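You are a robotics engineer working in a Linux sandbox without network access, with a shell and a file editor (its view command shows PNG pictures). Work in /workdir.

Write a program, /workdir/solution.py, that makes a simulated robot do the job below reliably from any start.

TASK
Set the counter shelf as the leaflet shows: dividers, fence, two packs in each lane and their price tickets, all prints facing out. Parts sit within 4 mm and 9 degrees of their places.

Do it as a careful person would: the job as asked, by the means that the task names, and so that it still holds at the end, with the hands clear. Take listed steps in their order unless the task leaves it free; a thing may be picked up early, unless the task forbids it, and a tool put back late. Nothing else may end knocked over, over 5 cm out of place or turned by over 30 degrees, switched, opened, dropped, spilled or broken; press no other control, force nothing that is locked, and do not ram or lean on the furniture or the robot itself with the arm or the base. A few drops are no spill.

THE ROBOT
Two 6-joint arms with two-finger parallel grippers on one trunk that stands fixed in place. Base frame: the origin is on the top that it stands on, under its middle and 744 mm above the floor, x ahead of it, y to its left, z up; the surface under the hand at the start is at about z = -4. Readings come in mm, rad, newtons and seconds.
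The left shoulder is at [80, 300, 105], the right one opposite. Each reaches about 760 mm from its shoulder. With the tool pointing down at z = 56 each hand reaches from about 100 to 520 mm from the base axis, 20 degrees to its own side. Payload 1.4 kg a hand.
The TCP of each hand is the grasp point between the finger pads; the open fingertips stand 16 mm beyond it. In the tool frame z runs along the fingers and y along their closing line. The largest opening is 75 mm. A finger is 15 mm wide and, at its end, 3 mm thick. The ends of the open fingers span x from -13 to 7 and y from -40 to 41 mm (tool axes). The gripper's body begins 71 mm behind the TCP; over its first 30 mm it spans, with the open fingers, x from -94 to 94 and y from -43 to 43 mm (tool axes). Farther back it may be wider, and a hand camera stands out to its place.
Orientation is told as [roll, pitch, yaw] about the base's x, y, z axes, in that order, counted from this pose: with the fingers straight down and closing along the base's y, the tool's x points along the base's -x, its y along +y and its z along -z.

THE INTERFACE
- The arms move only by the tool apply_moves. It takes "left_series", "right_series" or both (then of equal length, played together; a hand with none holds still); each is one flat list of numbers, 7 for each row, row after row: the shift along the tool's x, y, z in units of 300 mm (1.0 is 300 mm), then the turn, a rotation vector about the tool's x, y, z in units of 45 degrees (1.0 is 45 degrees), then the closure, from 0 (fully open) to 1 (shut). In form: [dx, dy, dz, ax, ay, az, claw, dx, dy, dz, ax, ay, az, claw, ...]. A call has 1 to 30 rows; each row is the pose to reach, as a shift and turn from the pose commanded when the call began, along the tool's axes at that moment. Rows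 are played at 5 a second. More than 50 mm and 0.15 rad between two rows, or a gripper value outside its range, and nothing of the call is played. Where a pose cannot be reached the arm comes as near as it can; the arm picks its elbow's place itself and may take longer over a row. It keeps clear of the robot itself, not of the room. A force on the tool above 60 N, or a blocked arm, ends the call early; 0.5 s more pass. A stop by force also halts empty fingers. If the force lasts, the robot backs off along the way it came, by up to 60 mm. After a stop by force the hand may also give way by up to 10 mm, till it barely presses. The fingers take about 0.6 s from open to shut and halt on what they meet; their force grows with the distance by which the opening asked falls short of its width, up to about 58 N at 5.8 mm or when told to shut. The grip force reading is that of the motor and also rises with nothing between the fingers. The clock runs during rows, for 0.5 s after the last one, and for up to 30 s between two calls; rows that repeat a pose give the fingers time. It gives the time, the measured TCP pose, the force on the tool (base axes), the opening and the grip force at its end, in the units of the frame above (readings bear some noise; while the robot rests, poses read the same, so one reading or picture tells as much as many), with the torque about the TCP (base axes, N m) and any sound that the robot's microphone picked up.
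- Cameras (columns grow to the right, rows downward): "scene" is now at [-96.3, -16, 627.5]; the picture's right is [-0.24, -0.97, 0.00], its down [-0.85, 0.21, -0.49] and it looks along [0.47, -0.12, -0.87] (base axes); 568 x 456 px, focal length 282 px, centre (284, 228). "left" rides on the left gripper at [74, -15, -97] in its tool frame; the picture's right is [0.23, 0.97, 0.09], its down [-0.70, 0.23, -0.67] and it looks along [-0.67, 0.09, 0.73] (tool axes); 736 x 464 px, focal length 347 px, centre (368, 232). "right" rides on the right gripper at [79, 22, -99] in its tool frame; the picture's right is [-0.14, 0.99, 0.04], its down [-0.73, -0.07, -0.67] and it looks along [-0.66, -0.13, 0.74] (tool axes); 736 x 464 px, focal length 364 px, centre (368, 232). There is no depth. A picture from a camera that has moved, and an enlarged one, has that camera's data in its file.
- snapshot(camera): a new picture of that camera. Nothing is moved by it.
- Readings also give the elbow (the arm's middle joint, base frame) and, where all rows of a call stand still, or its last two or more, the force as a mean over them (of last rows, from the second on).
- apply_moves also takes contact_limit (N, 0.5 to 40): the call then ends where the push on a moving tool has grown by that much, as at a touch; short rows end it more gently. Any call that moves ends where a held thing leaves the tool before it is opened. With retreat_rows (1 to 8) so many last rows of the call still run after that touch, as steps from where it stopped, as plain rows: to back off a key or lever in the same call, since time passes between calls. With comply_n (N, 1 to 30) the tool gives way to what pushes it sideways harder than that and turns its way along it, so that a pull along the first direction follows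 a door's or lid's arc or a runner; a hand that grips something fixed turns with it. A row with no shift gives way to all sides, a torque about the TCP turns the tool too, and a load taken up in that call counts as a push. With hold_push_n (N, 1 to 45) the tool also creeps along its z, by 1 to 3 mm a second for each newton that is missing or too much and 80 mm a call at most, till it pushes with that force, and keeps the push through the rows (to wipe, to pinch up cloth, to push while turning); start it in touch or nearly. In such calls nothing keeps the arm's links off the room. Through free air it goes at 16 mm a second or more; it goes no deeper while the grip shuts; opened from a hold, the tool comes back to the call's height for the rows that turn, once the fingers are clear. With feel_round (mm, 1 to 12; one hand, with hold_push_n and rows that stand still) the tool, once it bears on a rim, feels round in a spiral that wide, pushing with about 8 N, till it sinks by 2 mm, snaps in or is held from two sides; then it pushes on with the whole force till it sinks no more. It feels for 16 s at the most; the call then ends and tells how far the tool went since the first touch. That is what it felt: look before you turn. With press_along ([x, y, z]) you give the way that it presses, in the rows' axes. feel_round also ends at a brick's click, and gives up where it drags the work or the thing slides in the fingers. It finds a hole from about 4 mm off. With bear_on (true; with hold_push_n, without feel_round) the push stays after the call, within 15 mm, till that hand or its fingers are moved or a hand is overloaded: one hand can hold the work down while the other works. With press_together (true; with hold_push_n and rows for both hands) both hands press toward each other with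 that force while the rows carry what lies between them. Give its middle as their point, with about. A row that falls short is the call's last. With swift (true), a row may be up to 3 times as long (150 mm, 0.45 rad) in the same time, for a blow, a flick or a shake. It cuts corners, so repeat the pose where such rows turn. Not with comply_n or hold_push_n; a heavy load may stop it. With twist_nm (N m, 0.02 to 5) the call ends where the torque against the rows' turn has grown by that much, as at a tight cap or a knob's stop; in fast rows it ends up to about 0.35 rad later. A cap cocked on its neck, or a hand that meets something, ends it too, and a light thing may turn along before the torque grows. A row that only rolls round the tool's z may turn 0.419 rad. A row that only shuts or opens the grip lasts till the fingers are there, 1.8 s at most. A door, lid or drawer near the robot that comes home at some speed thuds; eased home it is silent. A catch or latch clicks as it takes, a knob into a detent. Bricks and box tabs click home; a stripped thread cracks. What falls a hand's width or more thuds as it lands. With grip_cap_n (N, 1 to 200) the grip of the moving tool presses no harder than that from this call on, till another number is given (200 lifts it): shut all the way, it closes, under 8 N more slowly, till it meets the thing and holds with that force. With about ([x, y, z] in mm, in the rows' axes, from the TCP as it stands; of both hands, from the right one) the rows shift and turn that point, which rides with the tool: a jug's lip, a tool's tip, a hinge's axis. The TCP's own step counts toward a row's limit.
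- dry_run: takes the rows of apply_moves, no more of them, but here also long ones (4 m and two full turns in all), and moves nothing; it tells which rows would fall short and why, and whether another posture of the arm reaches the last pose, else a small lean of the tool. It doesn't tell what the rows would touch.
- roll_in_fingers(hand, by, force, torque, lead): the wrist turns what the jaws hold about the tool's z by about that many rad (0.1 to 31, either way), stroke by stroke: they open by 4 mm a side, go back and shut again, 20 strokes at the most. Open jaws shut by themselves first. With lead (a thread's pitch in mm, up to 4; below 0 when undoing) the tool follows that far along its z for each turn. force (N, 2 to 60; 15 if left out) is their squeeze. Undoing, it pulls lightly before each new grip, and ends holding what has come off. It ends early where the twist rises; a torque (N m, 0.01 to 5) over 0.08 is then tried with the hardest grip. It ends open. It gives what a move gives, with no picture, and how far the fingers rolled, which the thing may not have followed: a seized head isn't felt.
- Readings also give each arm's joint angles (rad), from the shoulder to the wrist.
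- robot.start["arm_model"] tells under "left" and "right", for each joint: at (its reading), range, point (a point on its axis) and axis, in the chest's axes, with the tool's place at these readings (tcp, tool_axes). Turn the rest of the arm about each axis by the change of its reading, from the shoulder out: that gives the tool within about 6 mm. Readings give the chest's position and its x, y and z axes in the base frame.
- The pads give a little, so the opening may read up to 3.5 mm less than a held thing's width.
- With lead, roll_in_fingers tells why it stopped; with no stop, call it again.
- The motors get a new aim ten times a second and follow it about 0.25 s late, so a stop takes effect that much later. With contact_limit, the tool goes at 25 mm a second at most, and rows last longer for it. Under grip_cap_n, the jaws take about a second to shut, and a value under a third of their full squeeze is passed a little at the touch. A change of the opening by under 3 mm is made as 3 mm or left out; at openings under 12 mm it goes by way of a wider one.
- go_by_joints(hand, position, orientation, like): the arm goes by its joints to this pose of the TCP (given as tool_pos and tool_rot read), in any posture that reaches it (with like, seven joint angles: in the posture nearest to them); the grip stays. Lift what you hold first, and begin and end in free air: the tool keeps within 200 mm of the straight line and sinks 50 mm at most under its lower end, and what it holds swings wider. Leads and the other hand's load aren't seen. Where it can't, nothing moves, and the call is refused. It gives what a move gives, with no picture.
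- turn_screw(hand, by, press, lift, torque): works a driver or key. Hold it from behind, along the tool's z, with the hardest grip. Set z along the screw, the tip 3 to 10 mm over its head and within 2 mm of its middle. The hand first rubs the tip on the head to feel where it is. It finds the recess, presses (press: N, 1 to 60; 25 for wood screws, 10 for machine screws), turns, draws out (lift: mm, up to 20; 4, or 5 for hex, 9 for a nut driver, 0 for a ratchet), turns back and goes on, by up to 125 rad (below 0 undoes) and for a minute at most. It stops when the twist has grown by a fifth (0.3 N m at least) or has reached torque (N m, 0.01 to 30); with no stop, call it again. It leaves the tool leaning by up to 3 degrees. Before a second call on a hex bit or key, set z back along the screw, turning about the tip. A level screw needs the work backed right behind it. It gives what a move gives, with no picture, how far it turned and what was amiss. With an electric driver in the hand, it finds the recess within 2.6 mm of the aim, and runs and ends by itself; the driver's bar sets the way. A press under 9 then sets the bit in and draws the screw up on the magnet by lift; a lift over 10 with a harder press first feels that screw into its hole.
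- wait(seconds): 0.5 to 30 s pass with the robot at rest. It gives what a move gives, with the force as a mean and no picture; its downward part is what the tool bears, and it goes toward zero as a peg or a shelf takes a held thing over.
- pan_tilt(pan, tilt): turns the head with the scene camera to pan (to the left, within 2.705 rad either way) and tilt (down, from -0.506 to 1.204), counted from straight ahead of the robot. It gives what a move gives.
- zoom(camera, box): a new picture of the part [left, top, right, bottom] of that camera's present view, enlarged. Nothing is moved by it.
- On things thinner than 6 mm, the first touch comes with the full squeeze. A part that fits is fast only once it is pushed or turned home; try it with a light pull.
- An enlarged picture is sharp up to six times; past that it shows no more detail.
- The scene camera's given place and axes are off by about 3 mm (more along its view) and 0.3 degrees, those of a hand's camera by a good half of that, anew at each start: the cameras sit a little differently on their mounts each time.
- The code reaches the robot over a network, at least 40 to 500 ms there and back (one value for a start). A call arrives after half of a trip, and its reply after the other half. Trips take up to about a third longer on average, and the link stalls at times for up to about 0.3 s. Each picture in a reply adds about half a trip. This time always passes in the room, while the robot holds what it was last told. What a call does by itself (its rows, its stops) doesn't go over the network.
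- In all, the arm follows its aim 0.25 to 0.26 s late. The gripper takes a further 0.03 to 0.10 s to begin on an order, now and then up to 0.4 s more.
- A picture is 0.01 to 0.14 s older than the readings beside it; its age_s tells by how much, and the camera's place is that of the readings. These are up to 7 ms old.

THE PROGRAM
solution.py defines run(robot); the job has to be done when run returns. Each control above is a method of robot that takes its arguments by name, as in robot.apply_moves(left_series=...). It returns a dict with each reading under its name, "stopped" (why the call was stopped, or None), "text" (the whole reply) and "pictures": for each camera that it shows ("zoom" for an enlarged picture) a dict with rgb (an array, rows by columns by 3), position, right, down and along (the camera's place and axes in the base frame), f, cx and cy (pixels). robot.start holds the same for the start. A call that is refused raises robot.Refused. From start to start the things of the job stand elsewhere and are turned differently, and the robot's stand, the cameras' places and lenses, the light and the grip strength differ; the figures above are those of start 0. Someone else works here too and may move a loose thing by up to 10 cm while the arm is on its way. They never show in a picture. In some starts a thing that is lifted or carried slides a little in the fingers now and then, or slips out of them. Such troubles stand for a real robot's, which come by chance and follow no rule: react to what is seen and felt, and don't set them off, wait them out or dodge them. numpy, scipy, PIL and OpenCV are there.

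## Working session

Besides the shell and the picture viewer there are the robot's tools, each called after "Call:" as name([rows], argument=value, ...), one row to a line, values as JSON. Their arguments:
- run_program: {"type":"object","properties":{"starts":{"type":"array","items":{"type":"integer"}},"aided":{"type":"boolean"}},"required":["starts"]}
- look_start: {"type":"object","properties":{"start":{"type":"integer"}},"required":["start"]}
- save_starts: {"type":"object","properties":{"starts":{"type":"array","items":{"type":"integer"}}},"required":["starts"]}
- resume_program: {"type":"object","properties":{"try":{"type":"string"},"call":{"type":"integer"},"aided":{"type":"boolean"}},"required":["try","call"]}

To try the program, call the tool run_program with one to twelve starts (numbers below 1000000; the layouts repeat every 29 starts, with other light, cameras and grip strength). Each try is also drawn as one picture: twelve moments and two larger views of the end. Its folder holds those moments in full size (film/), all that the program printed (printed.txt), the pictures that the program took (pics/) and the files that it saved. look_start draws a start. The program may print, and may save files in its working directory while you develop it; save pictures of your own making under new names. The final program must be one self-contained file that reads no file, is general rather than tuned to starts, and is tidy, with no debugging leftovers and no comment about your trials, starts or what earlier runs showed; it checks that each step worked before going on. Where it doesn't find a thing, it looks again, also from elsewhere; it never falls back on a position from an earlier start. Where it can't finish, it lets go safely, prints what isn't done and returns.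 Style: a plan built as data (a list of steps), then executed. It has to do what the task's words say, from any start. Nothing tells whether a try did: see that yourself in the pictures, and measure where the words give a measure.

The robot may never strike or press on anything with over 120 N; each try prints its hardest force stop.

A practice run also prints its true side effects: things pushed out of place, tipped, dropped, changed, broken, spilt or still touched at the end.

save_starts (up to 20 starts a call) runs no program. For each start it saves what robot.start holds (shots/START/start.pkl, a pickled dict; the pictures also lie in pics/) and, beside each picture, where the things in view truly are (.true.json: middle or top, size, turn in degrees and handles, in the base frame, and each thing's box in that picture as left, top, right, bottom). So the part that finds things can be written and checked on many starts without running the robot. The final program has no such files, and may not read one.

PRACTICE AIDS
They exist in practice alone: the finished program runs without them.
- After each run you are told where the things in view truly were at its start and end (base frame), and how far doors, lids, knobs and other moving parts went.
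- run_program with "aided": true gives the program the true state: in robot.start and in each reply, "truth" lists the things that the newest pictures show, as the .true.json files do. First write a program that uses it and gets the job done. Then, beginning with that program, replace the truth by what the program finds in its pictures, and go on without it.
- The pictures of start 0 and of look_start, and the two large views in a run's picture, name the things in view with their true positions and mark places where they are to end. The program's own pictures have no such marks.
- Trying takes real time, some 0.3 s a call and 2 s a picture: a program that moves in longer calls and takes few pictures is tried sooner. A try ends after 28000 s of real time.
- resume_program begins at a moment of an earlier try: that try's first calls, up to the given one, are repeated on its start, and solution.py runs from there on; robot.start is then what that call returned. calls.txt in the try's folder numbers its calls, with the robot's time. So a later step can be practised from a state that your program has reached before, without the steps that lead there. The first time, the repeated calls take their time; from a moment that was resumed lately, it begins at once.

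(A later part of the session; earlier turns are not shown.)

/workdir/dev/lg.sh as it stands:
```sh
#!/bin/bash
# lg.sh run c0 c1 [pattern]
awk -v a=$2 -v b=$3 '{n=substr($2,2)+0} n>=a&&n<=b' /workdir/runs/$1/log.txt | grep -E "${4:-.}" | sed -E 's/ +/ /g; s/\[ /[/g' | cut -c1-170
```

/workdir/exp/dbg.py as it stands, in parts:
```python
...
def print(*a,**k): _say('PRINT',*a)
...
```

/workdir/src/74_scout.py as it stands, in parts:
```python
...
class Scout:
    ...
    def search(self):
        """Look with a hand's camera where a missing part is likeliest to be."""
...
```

```bash
cd /workdir && bash dev/lg.sh 064_start109 334 372; echo; bash dev/lg.sh 064_start121 898 925; python3 - <<'EOF'
import re,glob,numpy as np
for pat in ('064_*','05[0-6]_*'):
    rows=[]
    for f in sorted(glob.glob(f'runs/{pat}/log.txt')):
        cur=None; first=False
        for l in open(f):
            if ' MOVE ' in l: cur=l.split()[3] if l.split()[4]=='pack' else None; first=True
            m=re.search(r'(c\d+)\s+part .*\[([-\d. ]*)\]',l)
            if m and cur in('red','orange') and first:
                rows.append(np.array(m[2].split(),float)); first=False
    r=np.abs(np.array(rows)); print(pat,len(r),np.percentile(r,[50,90,97],axis=0).round(1),r.max(0))
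EOF
```

```text
 623 c334 locate l True s0.75/343 [0.2 0.1 0.2 -0.2 0.6 -0.3]
 623 c334 shelf l None #63 s0.92/77 [0. -0.1 0. 0. 0. -0. ]
 623 c334 part [True, True] [-0.4 -0.1 -0.2 0.1 -0.1 -0. ]
 623 c334 hold pack [-0.8 -0.1 -1.5 0.1 -0.3 -0. ] foot [-0.4 0.1 50.4 0.1 0.4 0.2] ERR [0.6 1.1 1. ] t1 F [-1.2, 0.6, -0.4]
 628 c335 glide 4 off [0.5 -1. 0.8] trim [0.5 -0.6 0.1]
 631 c336 glide 5 off [0.1 0. 0.2] trim [0.5 -0.6 0.1]
 631 c337 STOPPED stopped in row 1 (left hand): the held thing left the tool; the commanded pose is now the measured one
 633 c337 glide 4 off [0.7 0.1 8.6] trim [0.5 -0.6 0.1]
 633 c337 PRINT Setback: the left arm: stopped in row 1 (left hand): the held thing left the tool; the commanded pose is now the measured one.
 639 c338 glide 17 off [-0.2 -0. -0.4] trim [0.5 -0.6 0.1]
 642 c342 locate l True s0.83/1172 [-1. 0.4 0.1 -0.1 0.1 0.1]
 642 c343 part [True, True] [-0.5 -0. -0.1 0.1 -0. -0. ]
 642 c343 hold pack [-0.9 -0. -1.4 0.1 -0.3 -0. ] foot [145.7 -46.2 130. -7.3 -24.6 -7.4] ERR [-0.6 -0.3 0.5] t26 F [-0.4, 1.6, -1.3]
 646 c346 locate l True s0.71/459 [1.2 1.1 0.4 -0. 0.3 0. ]
 646 c348 locate l True s0.70/459 [1.1 0.8 0.3 -0.1 0.4 -0. ]
 646 c348 shelf l None #64 s0.87/109 [0.1 0.3 0.1 0. -0. 0. ]
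 646 c348 part [True, True] [-0.5 -0. -0.2 0.1 -0.1 -0. ]
 646 c348 hold pack [0. 0. -0.1 -0. -0. -0. ] foot [4.2 -14.8 59.6 -0.7 -0.5 0.1] ERR [-0.5 1.2 0.3] t1 F [2.9, -1.6, 0.8]
 652 c349 glide 5 off [-0.7 -0.7 0.1] trim [0. -0. 0.]
 652 c351 locate l True s0.73/344 [-0.1 0.3 -0.1 -0.1 0.1 -0. ]
 652 c351 shelf l None #65 s0.92/80 [-0.1 0.1 -0.1 -0. 0. 0. ]
 652 c351 part [True, True] [-0.5 -0. -0.2 0.1 -0.1 -0. ]
 652 c351 hold pack [0. -0. -0.1 -0. -0.1 -0. ] foot [0.8 -1. 50.4 -0.4 -0.1 -0.1] ERR [-0.5 1.1 0. ] t1 F [0.7, -0.4, 0.2]
 657 c352 glide 4 off [-0.1 0.1 1.2] trim [0.2 0.2 -0. ]
 660 c353 glide 5 off [-0.2 0.2 0.6] trim [0.2 0.2 -0. ]
 664 c354 glide 5 off [0.1 0.7 -0.1] trim [0.2 0.2 -0. ]
 667 c355 glide 4 off [0.4 0.9 0.4] trim [0.2 0.2 -0. ]
 671 c356 glide 5 off [-0.3 0.3 -0.3] trim [0.2 0.2 -0. ]
 671 c358 locate l True s0.78/336 [0.3 -0.8 0.2 -0.3 0.3 -0.1]
 671 c358 shelf l True #66 s0.78/156 [0.3 -0.4 -0.2 -0. 0. -0. ]
 671 c358 part [True, True] [-0.5 -0. -0.2 0.1 0. -0.1]
 671 c358 hold pack [0. 0. -0.1 -0. 0. -0. ] foot [-1.2 -1. 1.8 -0.2 0.1 0.3] ERR [-0.4 1.2 0.1] t1 F [1.1, 0.5, -0.1]
 675 c359 glide 1 off [-0.8 0.6 -0.6] trim [0.2 0.2 -0. ]
 675 c361 locate l True s0.78/317 [-0.8 0.3 -0.1 0. 0.1 -0.2]
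 675 c361 shelf l True #67 s0.79/157 [-0.4 0.2 -0.3 0.1 0.1 -0.1]
 675 c361 part [True, True] [-0.5 -0. -0.2 0.1 0.1 -0.1]
 675 c361 hold pack [0. 0. -0.1 -0. 0.2 -0. ] foot [0. -0.3 1.3 -0.3 0.2 0. ] ERR [-0. 0.8 0.5] t0 F [1.3, -1.2, -0.9]
 678 c362 open 58.1 58.3 0.1
 684 c363 glide 15 off [-0.9 0.5 -1.6] trim [0.2 0.2 0. ]
 684 c365 locate l True s0.74/577 [-0.7 -0.1 0.1 0.2 -0.2 0. ]
 684 c365 shelf l None #68 s0.89/130 [-0.1 0.2 -0.1 0. 0. 0. ]
 684 c365 refit red pack True #69 s0.81/254 [-0.5 -0.3 -0. 0.1 0. 0.3] front 9.6 [-96.4 0.1 52.1 -0. 0.1 0.3] ERR [0.2 0.5 0.3] t0
 684 c365 STEP pack red True
 684 c367 MOVE orange pack ('left', 'relay', 5.3, [408.0, 156.0], [384.0, 352.0], 'z', [0.0, 0.0, -1.0], 'y', [-1.0, 0.0, 0.0])
 691 c370 locate l True s0.72/959 [-0.1 -0.6 -0.8 0.1 0.3 -0. ]
 693 c371 open 56.1 55.2 0.1
 693 c372 locate l True s0.71/953 [0.2 -0.2 -0. 0. 0.2 0. ]
 693 c372 refit orange pack True #71 s0.93/105 [0.5 -0.2 -0.1 -0. 0. 0.4] front 1.2 False ERR [1.3 0.9 -0.5] t0

 378 c898 open 57.6 57.2 0.1
 380 c899 open 53.1 53.3 0.0
 381 c900 open 51.0 50.9 4.3
 383 c901 open 57.4 57.1 0.1
 384 c902 open 52.9 52.9 0.0
 385 c903 open 50.6 50.9 5.7
 389 c904 glide 6 off [0.2 0.4 -1. ] trim [0.2 -0.1 0. ]
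 390 c907 STOPPED stopped in row 4 (left hand): the held thing left the tool; the commanded pose is now the measured one
 392 c907 PRINT Setback: the left arm: stopped in row 4 (left hand): the held thing left the tool; the commanded pose is now the measured one.
 392 c907 PRINT The red pack has slipped out of the fingers.
 407 c916 locate r True s0.78/2430 [0.1 1.4 0.2 0. 0.2 0.2]
 407 c916 anyhow red pack 2 0.73 [161. 90. 35.] ERR [0.3 -0.4 0.8] t0
 415 c918 locate r True s0.82/1209 [1.2 -1.1 -0.2 0.2 -0.1 0.1]
 415 c918 anyhow red pack 3 0.64 [161. 90. 35.] ERR [0.2 -0.3 0.7] t0
 415 c918 refit fence True #36 s0.86/707 [-0.1 0. 0.3 -0.1 -0. 0. ] front 0.0 False ERR [-0.3 -0.4 0.7] t0
 415 c918 refit red pack True #37 s0.85/574 [0.1 -0. -0. 0. 0. -0. ] front 0.0 top 0.0 False ERR [0.2 -0.2 0.7] t0
 415 c918 refit blue pack True #38 s0.84/615 [-0.3 -0.2 0.5 -0. -0. -0.7] front 0.6 False ERR [-0.8 -0.6 0.4] t0
 415 c918 refit red pack True #39 s0.86/455 [1.4 -0.1 -0.7 0. 0.1 -0.2] front 1.5 False ERR [0.1 -0.5 -0. ] t0
 415 c918 refit red ticket True #40 s0.88/148 [-0.4 0.2 0.3 -0. -0. -0.3] front 1.2 False ERR [-0.4 -0.3 0.6] t0
 415 c918 refit blue ticket True #41 s0.89/139 [-0.2 0.1 0.3 -0. 0. 0.1] front 1.2 False ERR [0.1 0.1 0.7] t0
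 415 c918 HUNT red pack (array([161., 90., 35.]), [-0.0, -0.0, 1.0]) top 1.9 front 1.3 ERR [0.2 -0.2 0.7] t0
064_* 72 [[0.1 0.  0.1 0.  0.2 0. ]
 [1.2 0.2 1.5 0.3 0.8 0.1]
 [1.9 0.4 2.8 0.5 1.1 0.1]] [3.8 0.6 8.9 0.6 4.1 0.3]
05[0-6]_* 68 [[0.1 0.  0.1 0.1 0.2 0. ]
 [0.8 0.1 1.9 0.1 0.6 0. ]
 [1.7 0.2 6.5 0.2 1.8 0.1]] [2.8 0.3 8.4 1.7 3.5 0.1]
```

```bash
cd /workdir && cat src/*.py > solution.py && python -c "import solution" && awk 'length>120' solution.py | wc -l && wc -l solution.py && cp -r src dev/old/src_065
```

```text
0
2725 solution.py
```

Call:
run_program(starts=[124,125,126,127,128,129,130,131,132,133,134,135])

```text
start 124: the program ran to its end; ended at 1698 s after 2095 calls; force stops 0; side effects: none; picture: runs/065_start124/film.png
truly, at the start (base frame, mm): counter shelf middle [343.0, 172.0, 52.0], turned -107.0 degrees; shelf divider middle [202.0, 457.0, 20.0], turned -85.0 degrees; shelf divider middle [215.0, 420.0, 20.0], turned -85.0 degrees; shelf divider middle [225.0, 373.0, 20.0], turned -77.0 degrees; front fence middle [205.0, 175.0, 14.0], turned -82.0 degrees; tape pack middle [437.0, -210.0, 29.0], turned -38.0 degrees; tape pack middle [433.0, 6.0, 29.0], turned 49.0 degrees; red price ticket middle [269.0, -62.0, 14.0], turned -84.0 degrees; crayon box middle [367.0, 517.0, 36.0], turned 19.0 degrees; crayon box middle [134.0, -148.0, 36.0], turned -140.0 degrees; yellow price ticket middle [236.0, -61.0, 14.0], turned -100.0 degrees; chalk box middle [295.0, 419.0, 33.0], turned -129.0 degrees; chalk box middle [227.0, 540.0, 33.0], turned 123.0 degrees; blue price ticket middle [222.0, -138.0, 14.0], turned 92.0 degrees; glue stick pack middle [74.0, 461.0, 35.0], turned -45.0 degrees; glue stick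 pack middle [142.0, -53.0, 35.0], turned -177.0 degrees
truly, at the end (base frame, mm): counter shelf middle [343.0, 172.0, 52.0], turned -107.0 degrees; shelf divider middle [382.0, 227.0, 29.0], turned -107.0 degrees; shelf divider middle [363.0, 166.0, 29.0], turned -107.0 degrees; shelf divider middle [345.0, 105.0, 29.0], turned -107.0 degrees; front fence middle [317.0, 181.0, 23.0], turned -107.0 degrees; tape pack middle [411.0, 252.0, 44.0], turned -108.0 degrees; tape pack middle [373.0, 263.0, 44.0], turned -108.0 degrees; red price ticket middle [319.0, 281.0, 23.0], turned -107.0 degrees; crayon box middle [392.0, 190.0, 51.0], turned -107.0 degrees; crayon box middle [354.0, 203.0, 51.0], turned -108.0 degrees; yellow price ticket middle [300.0, 220.0, 23.0], turned -107.0 degrees; chalk box middle [373.0, 130.0, 48.0], turned -108.0 degrees; chalk box middle [335.0, 141.0, 48.0], turned -107.0 degrees; blue price ticket middle [281.0, 158.0, 23.0], turned -107.0 degrees; glue stick pack middle [314.0, 81.0, 50.0], turned -107.0 degrees; glue stick pack middle [354.0, 68.0, 50.0], turned -107.0 degrees
The shelf is set as the leaflet shows.

start 125: the program ran to its end; ended at 1565 s after 1227 calls; force stops 0; side effects: none; picture: runs/065_start125/film.png
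truly, at the start (base frame, mm): counter shelf middle [335.0, -23.0, 62.0], turned -95.0 degrees; shelf divider middle [276.0, 288.0, 27.0], turned -90.0 degrees; shelf divider middle [265.0, 246.0, 27.0], turned -96.0 degrees; shelf divider middle [266.0, 223.0, 27.0], turned -92.0 degrees; front fence middle [222.0, 10.0, 21.0], turned -92.0 degrees; tape pack middle [157.0, 104.0, 37.0], turned -153.0 degrees; tape pack middle [437.0, -260.0, 37.0], turned 141.0 degrees; red price ticket middle [228.0, -291.0, 21.0], turned -82.0 degrees; crayon box middle [493.0, 145.0, 45.0], turned -103.0 degrees; crayon box middle [330.0, -345.0, 45.0], turned -101.0 degrees; yellow price ticket middle [276.0, -225.0, 21.0], turned -92.0 degrees; chalk box middle [370.0, 405.0, 41.0], turned -169.0 degrees; chalk box middle [308.0, 348.0, 41.0], turned 25.0 degrees; blue price ticket middle [239.0, -206.0, 21.0], turned -104.0 degrees; glue stick pack middle [472.0, -67.0, 43.0], turned -81.0 degrees; glue stick pack middle [143.0, -28.0, 43.0], turned -178.0 degrees
truly, at the end (base frame, mm): counter shelf middle [335.0, -23.0, 62.0], turned -95.0 degrees; shelf divider middle [357.0, -25.0, 37.0], turned -95.0 degrees; shelf divider middle [351.0, -93.0, 37.0], turned -95.0 degrees; shelf divider middle [364.0, 43.0, 37.0], turned -95.0 degrees; front fence middle [307.0, -20.0, 31.0], turned -95.0 degrees; tape pack middle [387.0, 75.0, 53.0], turned -95.0 degrees; tape pack middle [347.0, 79.0, 53.0], turned -96.0 degrees; red price ticket middle [286.0, 85.0, 31.0], turned -95.0 degrees; crayon box middle [341.0, 11.0, 61.0], turned -95.0 degrees; crayon box middle [382.0, 7.0, 61.0], turned -95.0 degrees; yellow price ticket middle [280.0, 17.0, 31.0], turned -95.0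 degrees; chalk box middle [375.0, -61.0, 57.0], turned -95.0 degrees; chalk box middle [333.0, -56.0, 57.0], turned -95.0 degrees; blue price ticket middle [273.0, -51.0, 31.0], turned -96.0 degrees; glue stick pack middle [326.0, -125.0, 59.0], turned -95.0 degrees; glue stick pack middle [370.0, -130.0, 59.0], turned -95.0 degrees
The shelf is set as the leaflet shows.

start 126: the program ran to its end; ended at 1367 s after 1694 calls; force stops 0; side effects: none; picture: runs/065_start126/film.png
truly, at the start (base frame, mm): counter shelf middle [374.0, -24.0, 52.0], turned -64.0 degrees; shelf divider middle [217.0, 176.0, 18.0], turned -90.0 degrees; shelf divider middle [219.0, 149.0, 18.0], turned -84.0 degrees; shelf divider middle [226.0, 123.0, 18.0], turned -78.0 degrees; front fence middle [239.0, -97.0, 12.0], turned -78.0 degrees; tape pack middle [425.0, 272.0, 28.0], turned 118.0 degrees; tape pack middle [416.0, 178.0, 28.0], turned -104.0 degrees; red price ticket middle [338.0, -302.0, 12.0], turned -78.0 degrees; crayon box middle [334.0, -517.0, 35.0], turned 172.0 degrees; crayon box middle [510.0, -359.0, 35.0], turned -37.0 degrees; yellow price ticket middle [355.0, -376.0, 12.0], turned 102.0 degrees; chalk box middle [324.0, 264.0, 32.0], turned -108.0 degrees; chalk box middle [601.0, -307.0, 32.0], turned -145.0 degrees; blue price ticket middle [306.0, -310.0, 12.0], turned 109.0 degrees; glue stick pack middle [401.0, -264.0, 33.0], turned 157.0 degrees; glue stick pack middle [153.0, 242.0, 33.0], turned 151.0 degrees
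truly, at the end (base frame, mm): counter shelf middle [374.0, -24.0, 52.0], turned -64.0 degrees; shelf divider middle [422.0, -73.0, 28.0], turned -64.0 degrees; shelf divider middle [393.0, -15.0, 28.0], turned -64.0 degrees; shelf divider middle [364.0, 43.0, 28.0], turned -64.0 degrees; front fence middle [350.0, -36.0, 22.0], turned -64.0 degrees; tape pack middle [332.0, 64.0, 43.0], turned -64.0 degrees; tape pack middle [368.0, 81.0, 43.0], turned -64.0 degrees; red price ticket middle [280.0, 38.0, 22.0], turned -64.0 degrees; crayon box middle [397.0, 24.0, 51.0], turned -64.0 degrees; crayon box middle [361.0, 5.0, 51.0], turned -64.0 degrees; yellow price ticket middle [309.0, -20.0, 22.0], turned -64.0 degrees; chalk box middle [426.0, -34.0, 47.0], turned -64.0 degrees; chalk box middle [389.0, -53.0, 47.0], turned -63.0 degrees; blue price ticket middle [338.0, -78.0, 22.0], turned -64.0 degrees; glue stick pack middle [454.0, -94.0, 49.0], turned -64.0 degrees; glue stick pack middle [417.0, -111.0, 49.0], turned -64.0 degrees
The shelf is set as the leaflet shows.

start 127: the program ran to its end; ended at 1902 s after 1603 calls; force stops 0; side effects: none; picture: runs/065_start127/film.png
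truly, at the start (base frame, mm): counter shelf middle [317.0, -259.0, 60.0], turned -85.0 degrees; shelf divider middle [207.0, 25.0, 24.0], turned -70.0 degrees; shelf divider middle [228.0, -14.0, 24.0], turned -89.0 degrees; shelf divider middle [220.0, -79.0, 24.0], turned -83.0 degrees; front fence middle [216.0, -283.0, 18.0], turned -85.0 degrees; tape pack middle [479.0, -406.0, 34.0], turned -49.0 degrees; tape pack middle [444.0, -265.0, 34.0], turned 116.0 degrees; red price ticket middle [252.0, -499.0, 18.0], turned 96.0 degrees; crayon box middle [169.0, -395.0, 43.0], turned 81.0 degrees; crayon box middle [144.0, -550.0, 43.0], turned -96.0 degrees; yellow price ticket middle [268.0, -571.0, 18.0], turned 94.0 degrees; chalk box middle [409.0, -29.0, 38.0], turned 179.0 degrees; chalk box middle [453.0, 73.0, 38.0], turned 29.0 degrees; blue price ticket middle [299.0, -589.0, 18.0], turned 96.0 degrees; glue stick pack middle [129.0, -133.0, 41.0], turned 160.0 degrees; orange price ticket middle [290.0, -496.0, 18.0], turned 95.0 degrees
truly, at the end (base frame, mm): counter shelf middle [317.0, -259.0, 60.0], turned -86.0 degrees; shelf divider middle [339.0, -257.0, 34.0], turned -86.0 degrees; shelf divider middle [335.0, -187.0, 34.0], turned -85.0 degrees; shelf divider middle [346.0, -328.0, 34.0], turned -85.0 degrees; front fence middle [288.0, -261.0, 28.0], turned -86.0 degrees; tape pack middle [354.0, -150.0, 51.0], turned -86.0 degrees; tape pack middle [309.0, -154.0, 51.0], turned -86.0 degrees; red price ticket middle [248.0, -159.0, 28.0], turned -85.0 degrees; crayon box middle [315.0, -225.0, 59.0], turned -87.0 degrees; crayon box middle [360.0, -221.0, 59.0], turned -86.0 degrees; yellow price ticket middle [254.0, -229.0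, 28.0], turned -86.0 degrees; chalk box middle [364.0, -290.0, 55.0], turned -85.0 degrees; chalk box middle [320.0, -293.0, 55.0], turned -86.0 degrees; blue price ticket middle [259.0, -299.0, 28.0], turned -86.0 degrees; glue stick pack middle [370.0, -361.0, 57.0], turned -86.0 degrees; glue stick pack middle [328.0, -364.0, 57.0], turned -85.0 degrees
The shelf is set as the leaflet shows.

start 128: the program ran to its end; ended at 1986 s after 1400 calls; force stops 0; side effects: none; picture: runs/065_start128/film.png
truly, at the start (base frame, mm): counter shelf middle [323.0, -107.0, 58.0], turned -91.0 degrees; shelf divider middle [250.0, 170.0, 25.0], turned -91.0 degrees; shelf divider middle [240.0, 122.0, 25.0], turned -88.0 degrees; shelf divider middle [234.0, 98.0, 25.0], turned -93.0 degrees; front fence middle [223.0, -135.0, 19.0], turned -88.0 degrees; tape pack middle [465.0, -126.0, 34.0], turned 100.0 degrees; tape pack middle [251.0, 260.0, 34.0], turned -110.0 degrees; red price ticket middle [238.0, -360.0, 19.0], turned -86.0 degrees; crayon box middle [350.0, -521.0, 42.0], turned -37.0 degrees; crayon box middle [504.0, 121.0, 42.0], turned -150.0 degrees; yellow price ticket middle [275.0, -354.0, 19.0], turned -88.0 degrees; chalk box middle [396.0, -371.0, 38.0], turned 28.0 degrees; chalk box middle [117.0, -104.0, 38.0], turned 13.0 degrees; blue price ticket middle [269.0, -436.0, 19.0], turned -83.0 degrees; glue stick pack middle [489.0, -488.0, 40.0], turned -68.0 degrees; glue stick pack middle [456.0, 182.0, 40.0], turned 79.0 degrees
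truly, at the end (base frame, mm): counter shelf middle [323.0, -107.0, 58.0], turned -91.0 degrees; shelf divider middle [344.0, -172.0, 34.0], turned -91.0 degrees; shelf divider middle [345.0, -108.0, 34.0], turned -91.0 degrees; shelf divider middle [344.0, -43.0, 34.0], turned -91.0 degrees; front fence middle [297.0, -107.0, 28.0], turned -91.0 degrees; tape pack middle [325.0, -11.0, 49.0], turned -91.0 degrees; tape pack middle [365.0, -11.0, 49.0], turned -91.0 degrees; red price ticket middle [269.0, -9.0, 28.0], turned -91.0 degrees; crayon box middle [366.0, -76.0, 57.0], turned -91.0 degrees; crayon box middle [325.0, -75.0, 57.0], turned -91.0 degrees; yellow price ticket middle [268.0, -74.0, 28.0], turned -91.0 degrees; chalk box middle [363.0, -140.0, 53.0], turned -91.0 degrees; chalk box middle [324.0, -140.0, 53.0], turned -91.0 degrees; blue price ticket middle [267.0, -138.0, 28.0], turned -91.0 degrees; glue stick pack middle [362.0, -204.0, 55.0], turned -91.0 degrees; glue stick pack middle [322.0, -203.0, 55.0], turned -91.0 degrees
The shelf is set as the leaflet shows.

start 129: the program ran to its end; ended at 1603 s after 1412 calls; force stops 0; side effects: none; picture: runs/065_start129/film.png
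truly, at the start (base frame, mm): counter shelf middle [396.0, -159.0, 57.0], turned 1.0 degrees; shelf divider middle [260.0, 44.0, 24.0], turned -88.0 degrees; shelf divider middle [261.0, 7.0, 24.0], turned -88.0 degrees; shelf divider middle [264.0, -20.0, 24.0], turned -86.0 degrees; front fence middle [235.0, -249.0, 18.0], turned -88.0 degrees; tape pack middle [98.0, -12.0, 33.0], turned -86.0 degrees; tape pack middle [413.0, -285.0, 33.0], turned -9.0 degrees; crayon box middle [93.0, -100.0, 41.0], turned -6.0 degrees; crayon box middle [457.0, -24.0, 41.0], turned -144.0 degrees; yellow price ticket middle [277.0, -544.0, 18.0], turned 100.0 degrees; chalk box middle [387.0, 63.0, 37.0], turned 74.0 degrees; chalk box middle [256.0, -642.0, 37.0], turned -171.0 degrees; blue price ticket middle [252.0, -547.0, 18.0], turned -88.0 degrees; glue stick pack middle [397.0, -383.0, 39.0], turned -143.0 degrees; glue stick pack middle [339.0, -312.0, 39.0], turned 121.0 degrees; orange swirl top middle [403.0, 314.0, 14.0], turned 137.0 degrees
truly, at the end (base frame, mm): counter shelf middle [395.0, -152.0, 57.0], turned 0.0 degrees; shelf divider middle [331.0, -130.0, 33.0], turned 0.0 degrees; front fence middle [395.0, -178.0, 27.0], turned 180.0 degrees; tape pack middle [299.0, -151.0, 48.0], turned 0.0 degrees; tape pack middle [299.0, -110.0, 48.0], turned -1.0 degrees; red price ticket middle [298.0, -207.0, 27.0], turned -1.0 degrees; crayon box middle [362.0, -110.0, 56.0], turned -2.0 degrees; crayon box middle [363.0, -150.0, 56.0], turned 0.0 degrees; yellow price ticket middle [362.0, -207.0, 27.0], turned 0.0 degrees; chalk box middle [427.0, -151.0, 52.0], turned 0.0 degrees; chalk box middle [427.0, -112.0, 52.0], turned 0.0 degrees;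 blue price ticket middle [426.0, -207.0, 27.0], turned -1.0 degrees; glue stick pack middle [492.0, -112.0, 54.0], turned -1.0 degrees; glue stick pack middle [491.0, -152.0, 54.0], turned 0.0 degrees; orange price ticket middle [490.0, -208.0, 27.0], turned 0.0 degrees
Setback: the fingers missed the fence.
The shelf is set as the leaflet shows.

start 130: the program ran to its end; ended at 1615 s after 1526 calls; force stops 0; side effects: none; picture: runs/065_start130/film.png
truly, at the start (base frame, mm): counter shelf middle [276.0, -392.0, 55.0], turned -116.0 degrees; shelf divider middle [199.0, -138.0, 21.0], turned -99.0 degrees; shelf divider middle [196.0, -168.0, 21.0], turned -101.0 degrees; shelf divider middle [187.0, -216.0, 21.0], turned -99.0 degrees; front fence middle [118.0, -423.0, 15.0], turned -99.0 degrees; tape pack middle [176.0, -793.0, 30.0], turned -77.0 degrees; tape pack middle [-11.0, -653.0, 30.0], turned 94.0 degrees; red price ticket middle [90.0, -642.0, 15.0], turned -99.0 degrees; crayon box middle [487.0, -232.0, 38.0], turned -10.0 degrees; crayon box middle [295.0, -40.0, 38.0], turned 123.0 degrees; yellow price ticket middle [104.0, -720.0, 15.0], turned -98.0 degrees; chalk box middle [14.0, -492.0, 34.0], turned 55.0 degrees; chalk box middle [230.0, -724.0, 34.0], turned -18.0 degrees; blue price ticket middle [124.0, -727.0, 15.0], turned 81.0 degrees; glue stick pack middle [94.0, -60.0, 36.0], turned 49.0 degrees; glue stick pack middle [367.0, -217.0, 36.0], turned -80.0 degrees
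truly, at the end (base frame, mm): counter shelf middle [276.0, -392.0, 55.0], turned -116.0 degrees; shelf divider middle [266.0, -461.0, 30.0], turned -116.0 degrees; shelf divider middle [325.0, -342.0, 30.0], turned -116.0 degrees; shelf divider middle [296.0, -402.0, 30.0], turned -116.0 degrees; front fence middle [250.0, -381.0, 24.0], turned -116.0 degrees; tape pack middle [319.0, -301.0, 46.0], turned -116.0 degrees; tape pack middle [357.0, -319.0, 46.0], turned -116.0 degrees; red price ticket middle [267.0, -276.0, 24.0], turned -116.0 degrees; crayon box middle [330.0, -379.0, 54.0], turned -116.0 degrees; crayon box middle [291.0, -362.0, 54.0], turned -116.0 degrees; yellow price ticket middle [238.0, -337.0, 24.0], turned -116.0 degrees; chalk box middle [300.0, -440.0, 50.0], turned -115.0 degrees; chalk box middle [262.0, -422.0, 50.0], turned -116.0 degrees; blue price ticket middle [209.0, -397.0, 24.0], turned -115.0 degrees; glue stick pack middle [233.0, -483.0, 52.0], turned -115.0 degrees; glue stick pack middle [271.0, -501.0, 52.0], turned -116.0 degrees
The shelf is set as the leaflet shows.

start 131: the program ran to its end; ended at 1866 s after 2112 calls; force stops 0; side effects: none; picture: runs/065_start131/film.png
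truly, at the start (base frame, mm): counter shelf middle [385.0, -19.0, 59.0], turned -97.0 degrees; shelf divider middle [298.0, 268.0, 24.0], turned -98.0 degrees; shelf divider middle [286.0, 240.0, 24.0], turned -94.0 degrees; shelf divider middle [287.0, 209.0, 24.0], turned -98.0 degrees; front fence middle [220.0, -19.0, 18.0], turned -98.0 degrees; tape pack middle [123.0, -75.0, 34.0], turned -16.0 degrees; tape pack middle [549.0, -383.0, 34.0], turned 22.0 degrees; red price ticket middle [208.0, -238.0, 18.0], turned -109.0 degrees; crayon box middle [163.0, 5.0, 42.0], turned 10.0 degrees; crayon box middle [486.0, 191.0, 42.0], turned 143.0 degrees; yellow price ticket middle [240.0, -313.0, 18.0], turned -97.0 degrees; chalk box middle [165.0, 330.0, 38.0], turned -76.0 degrees; chalk box middle [501.0, 287.0, 38.0], turned 89.0 degrees; blue price ticket middle [203.0, -318.0, 18.0], turned 79.0 degrees; glue stick pack middle [365.0, 299.0, 40.0], turned -136.0 degrees; glue stick pack middle [416.0, -321.0, 40.0], turned 166.0 degrees
truly, at the end (base frame, mm): counter shelf middle [385.0, -19.0, 59.0], turned -97.0 degrees; shelf divider middle [398.0, -90.0, 34.0], turned -97.0 degrees; shelf divider middle [407.0, -22.0, 34.0], turned -97.0 degrees; shelf divider middle [416.0, 45.0, 34.0], turned -97.0 degrees; front fence middle [356.0, -15.0, 28.0], turned -97.0 degrees; tape pack middle [440.0, 77.0, 50.0], turned -98.0 degrees; tape pack middle [399.0, 83.0, 50.0], turned -97.0 degrees; red price ticket middle [338.0, 91.0, 28.0], turned -97.0 degrees; crayon box middle [432.0, 10.0, 58.0], turned -97.0 degrees; crayon box middle [390.0, 15.0, 58.0], turned -97.0 degrees; yellow price ticket middle [330.0, 23.0, 28.0], turned -97.0 degrees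; chalk box middle [382.0, -54.0, 54.0], turned -97.0 degrees; chalk box middle [424.0, -59.0, 54.0], turned -97.0 degrees; blue price ticket middle [322.0, -45.0, 28.0], turned -97.0 degrees; glue stick pack middle [373.0, -121.0, 56.0], turned -98.0 degrees; glue stick pack middle [415.0, -128.0, 56.0], turned -97.0 degrees
Setback: the right arm: stopped in row 1 (right hand): the held thing left the tool; the commanded pose is now the measured one.
The shelf is set as the leaflet shows.

start 132: the program ran to its end; ended at 1582 s after 1157 calls; force stops 0; side effects: none; picture: runs/065_start132/film.png
truly, at the start (base frame, mm): counter shelf middle [373.0, 41.0, 59.0], turned -71.0 degrees; shelf divider middle [330.0, 353.0, 27.0], turned -102.0 degrees; shelf divider middle [334.0, 324.0, 27.0], turned -111.0 degrees; shelf divider middle [300.0, 299.0, 27.0], turned -111.0 degrees; front fence middle [234.0, 75.0, 21.0], turned -102.0 degrees; tape pack middle [183.0, 117.0, 36.0], turned -103.0 degrees; tape pack middle [248.0, -285.0, 36.0], turned -173.0 degrees; red price ticket middle [194.0, -144.0, 21.0], turned -102.0 degrees; crayon box middle [353.0, -272.0, 44.0], turned 49.0 degrees; crayon box middle [237.0, 396.0, 44.0], turned 72.0 degrees; yellow price ticket middle [197.0, -228.0, 21.0], turned -87.0 degrees; chalk box middle [447.0, 289.0, 40.0], turned 168.0 degrees; chalk box middle [296.0, -165.0, 40.0], turned 60.0 degrees; blue price ticket middle [225.0, -142.0, 21.0], turned -85.0 degrees; glue stick pack middle [423.0, 408.0, 42.0], turned 95.0 degrees; glue stick pack middle [419.0, -383.0, 42.0], turned -60.0 degrees
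truly, at the end (base frame, mm): counter shelf middle [373.0, 41.0, 59.0], turned -71.0 degrees; shelf divider middle [392.0, 48.0, 36.0], turned -71.0 degrees; shelf divider middle [411.0, -13.0, 36.0], turned -71.0 degrees; shelf divider middle [372.0, 108.0, 36.0], turned -71.0 degrees; front fence middle [348.0, 33.0, 31.0], turned -71.0 degrees; tape pack middle [381.0, 144.0, 51.0], turned -72.0 degrees; tape pack middle [343.0, 131.0, 51.0], turned -71.0 degrees; red price ticket middle [291.0, 113.0, 31.0], turned -71.0 degrees; crayon box middle [400.0, 84.0, 58.0], turned -71.0 degrees; crayon box middle [363.0, 72.0, 58.0], turned -71.0 degrees; yellow price ticket middle [311.0, 54.0, 31.0], turned -71.0 degrees; chalk box middle [421.0, 24.0, 55.0], turned -71.0 degrees; chalk box middle [383.0, 12.0, 55.0], turned -71.0 degrees; blue price ticket middle [331.0, -6.0, 31.0], turned -71.0 degrees; glue stick pack middle [404.0, -48.0, 57.0], turned -71.0 degrees; glue stick pack middle [441.0, -35.0, 57.0], turned -71.0 degrees
The shelf is set as the leaflet shows.

start 133: the program ran to its end; ended at 2501 s after 1700 calls; force stops 0; side effects: none; picture: runs/065_start133/film.png
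truly, at the start (base frame, mm): counter shelf middle [368.0, -316.0, 62.0], turned -86.0 degrees; shelf divider middle [264.0, -36.0, 28.0], turned -81.0 degrees; shelf divider middle [269.0, -71.0, 28.0], turned -84.0 degrees; shelf divider middle [258.0, -107.0, 28.0], turned -85.0 degrees; front fence middle [244.0, -342.0, 22.0], turned -87.0 degrees; tape pack middle [361.0, -126.0, 37.0], turned 53.0 degrees; tape pack middle [497.0, 56.0, 37.0], turned 121.0 degrees; red price ticket middle [308.0, -574.0, 22.0], turned -89.0 degrees; crayon box middle [146.0, -393.0, 45.0], turned -147.0 degrees; crayon box middle [460.0, -111.0, 45.0], turned -156.0 degrees; yellow price ticket middle [280.0, -641.0, 22.0], turned 89.0 degrees; chalk box middle [418.0, -562.0, 41.0], turned -23.0 degrees; chalk box middle [98.0, -651.0, 41.0], turned -130.0 degrees; blue price ticket middle [311.0, -638.0, 22.0], turned -87.0 degrees; glue stick pack middle [397.0, -631.0, 43.0], turned 139.0 degrees; glue stick pack middle [160.0, -531.0, 43.0], turned 78.0 degrees
truly, at the end (base frame, mm): counter shelf middle [368.0, -316.0, 62.0], turned -86.0 degrees; shelf divider middle [390.0, -315.0, 37.0], turned -87.0 degrees; shelf divider middle [387.0, -249.0, 37.0], turned -87.0 degrees; shelf divider middle [394.0, -381.0, 37.0], turned -87.0 degrees; front fence middle [341.0, -319.0, 32.0], turned 94.0 degrees; tape pack middle [404.0, -214.0, 53.0], turned -87.0 degrees; tape pack middle [365.0, -218.0, 53.0], turned -86.0 degrees; red price ticket middle [305.0, -221.0, 32.0], turned -86.0 degrees; crayon box middle [367.0, -285.0, 61.0], turned -86.0 degrees; crayon box middle [408.0, -280.0, 61.0], turned -87.0 degrees; yellow price ticket middle [289.0, -647.0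, 7.0], turned 93.0 degrees; chalk box middle [372.0, -349.0, 57.0], turned -87.0 degrees; chalk box middle [413.0, -347.0, 57.0], turned -86.0 degrees; blue price ticket middle [314.0, -352.0, 32.0], turned -86.0 degrees; glue stick pack middle [376.0, -415.0, 59.0], turned -86.0 degrees; glue stick pack middle [417.0, -411.0, 59.0], turned -86.0 degrees
Setback: the fingers missed the fence.
Setback: the fingers missed the fence.
Setback: the fingers missed the fence.
Setback: the fingers missed the fence.
Setback: the fingers missed the fence.
Setback: the fingers missed the fence.
Setback: the fingers missed the fence.
Setback: the fingers missed the fence.
Setback: the fingers missed the fence.
Setback: the fingers missed the fence.
Setback: the fingers missed the fence.
Setback: the yellow ticket is not where it was.
Setback: no way is found to bring the yellow ticket to its place.
Setback: no way is found to bring the yellow ticket to its place.
Setback: no way is found to bring the yellow ticket to its place.
Setback: no way is found to bring the yellow ticket to its place.
Setback: no way is found to bring the yellow ticket to its place.
Setback: no way is found to bring the yellow ticket to its place.
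Setback: no way is found to bring the yellow ticket to its place.
Setback: no way is found to bring the yellow ticket to its place.
Setback: no way is found to bring the yellow ticket to its place.
Setback: no way is found to bring the yellow ticket to its place.
Setback: no way is found to bring the yellow ticket to its place.
Setback: no way is found to bring the yellow ticket to its place.
Setback: no way is found to bring the yellow ticket to its place.
Setback: no way is found to bring the yellow ticket to its place.
Not done: yellow ticket (tickets).

start 134: the program ran to its end; ended at 1763 s after 1570 calls; force stops 0; side effects: none; picture: runs/065_start134/film.png
truly, at the start (base frame, mm): counter shelf middle [321.0, 141.0, 61.0], turned -90.0 degrees; shelf divider middle [255.0, 440.0, 26.0], turned -91.0 degrees; shelf divider middle [272.0, 400.0, 26.0], turned -90.0 degrees; shelf divider middle [252.0, 374.0, 26.0], turned -97.0 degrees; front fence middle [218.0, 146.0, 20.0], turned -91.0 degrees; tape pack middle [110.0, 70.0, 36.0], turned -53.0 degrees; tape pack middle [486.0, 446.0, 36.0], turned 87.0 degrees; red price ticket middle [232.0, -82.0, 20.0], turned -90.0 degrees; crayon box middle [321.0, -278.0, 44.0], turned -161.0 degrees; yellow price ticket middle [221.0, -155.0, 20.0], turned -91.0 degrees; chalk box middle [126.0, -161.0, 40.0], turned -52.0 degrees; chalk box middle [423.0, -95.0, 40.0], turned 81.0 degrees; blue price ticket middle [251.0, -150.0, 20.0], turned 102.0 degrees; glue stick pack middle [460.0, 275.0, 42.0], turned -105.0 degrees; glue stick pack middle [462.0, 86.0, 42.0], turned -28.0 degrees; orange price ticket middle [269.0, -91.0, 20.0], turned 89.0 degrees
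truly, at the end (base frame, mm): counter shelf middle [321.0, 141.0, 61.0], turned -90.0 degrees; shelf divider middle [343.0, 209.0, 36.0], turned -90.0 degrees; shelf divider middle [343.0, 141.0, 36.0], turned -90.0 degrees; shelf divider middle [344.0, 73.0, 36.0], turned -90.0 degrees; front fence middle [293.0, 141.0, 30.0], turned -90.0 degrees; tape pack middle [322.0, 242.0, 52.0], turned -90.0 degrees; tape pack middle [366.0, 243.0, 52.0], turned -91.0 degrees; red price ticket middle [262.0, 243.0, 30.0], turned -90.0 degrees; crayon box middle [321.0, 175.0, 60.0], turned -90.0 degrees; crayon box middle [366.0, 175.0, 60.0], turned -90.0 degrees; yellow price ticket middle [262.0, 175.0, 30.0], turned -90.0 degrees; chalk box middle [323.0, 107.0, 56.0], turned -90.0 degrees; chalk box middle [364.0, 108.0, 56.0], turned -90.0 degrees; blue price ticket middle [262.0, 107.0, 30.0], turned -90.0 degrees; glue stick pack middle [365.0, 38.0, 58.0], turned -90.0 degrees; glue stick pack middle [321.0, 37.0, 58.0], turned -89.0 degrees
The shelf is set as the leaflet shows.

start 135: the program ran to its end; ended at 1793 s after 1660 calls; force stops 0; side effects: none; picture: runs/065_start135/film.png
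truly, at the start (base frame, mm): counter shelf middle [342.0, -230.0, 65.0], turned -78.0 degrees; shelf divider middle [223.0, 85.0, 27.0], turned -78.0 degrees; shelf divider middle [229.0, 29.0, 27.0], turned -84.0 degrees; shelf divider middle [238.0, -1.0, 27.0], turned -88.0 degrees; front fence middle [228.0, -228.0, 21.0], turned -84.0 degrees; tape pack middle [172.0, -470.0, 38.0], turned -24.0 degrees; tape pack middle [165.0, 125.0, 38.0], turned -89.0 degrees; red price ticket middle [268.0, -442.0, 21.0], turned -75.0 degrees; crayon box middle [398.0, -431.0, 47.0], turned 155.0 degrees; crayon box middle [240.0, -600.0, 47.0], turned -97.0 degrees; yellow price ticket middle [312.0, -519.0, 21.0], turned -85.0 degrees; chalk box middle [424.0, 63.0, 42.0], turned -145.0 degrees; chalk box middle [365.0, 20.0, 42.0], turned -61.0 degrees; blue price ticket middle [304.0, -438.0, 21.0], turned -84.0 degrees; glue stick pack middle [438.0, -160.0, 44.0], turned -47.0 degrees; glue stick pack middle [142.0, -553.0, 44.0], turned 47.0 degrees
truly, at the end (base frame, mm): counter shelf middle [342.0, -230.0, 65.0], turned -78.0 degrees; shelf divider middle [381.0, -297.0, 38.0], turned -78.0 degrees; shelf divider middle [366.0, -225.0, 38.0], turned -78.0 degrees; shelf divider middle [348.0, -154.0, 38.0], turned -78.0 degrees; front fence middle [312.0, -238.0, 31.0], turned 102.0 degrees; tape pack middle [319.0, -123.0, 55.0], turned -77.0 degrees; tape pack middle [364.0, -114.0, 55.0], turned -78.0 degrees; red price ticket middle [256.0, -137.0, 31.0], turned -78.0 degrees; crayon box middle [335.0, -195.0, 64.0], turned -78.0 degrees; crayon box middle [379.0, -185.0, 64.0], turned -78.0 degrees; yellow price ticket middle [272.0, -208.0,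 31.0], turned -78.0 degrees; chalk box middle [350.0, -267.0, 59.0], turned -78.0 degrees; chalk box middle [395.0, -256.0, 59.0], turned -78.0 degrees; blue price ticket middle [287.0, -280.0, 31.0], turned -78.0 degrees; glue stick pack middle [366.0, -338.0, 62.0], turned -77.0 degrees; glue stick pack middle [411.0, -327.0, 62.0], turned -78.0 degrees
Setback: the right arm: stopped in row 2 (right hand): the held thing left the tool; the commanded pose is now the measured one.
Setback: the right arm: stopped in row 11 (right hand): the held thing left the tool; the commanded pose is now the measured one.
Setback: the right arm: stopped in row 3 (right hand): the held thing left the tool; the commanded pose is now the measured one.
Setback: the right arm: stopped in row 27 (right hand): the held thing left the tool; the commanded pose is now the measured one.
Setback: the right arm: stopped in row 25 (right hand): the held thing left the tool; the commanded pose is now the measured one.
Setback: the right arm: stopped in row 22 (right hand): the held thing left the tool; the commanded pose is now the measured one.
Setback: the right arm: stopped in row 5 (right hand): the held thing left the tool; the commanded pose is now the measured one.
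Setback: the right arm: stopped in row 11 (right hand): the held thing left the tool; the commanded pose is now the measured one.
Setback: the right arm: stopped in row 8 (right hand): the held thing left the tool; the commanded pose is now the measured one.
The shelf is set as the leaflet shows.
```

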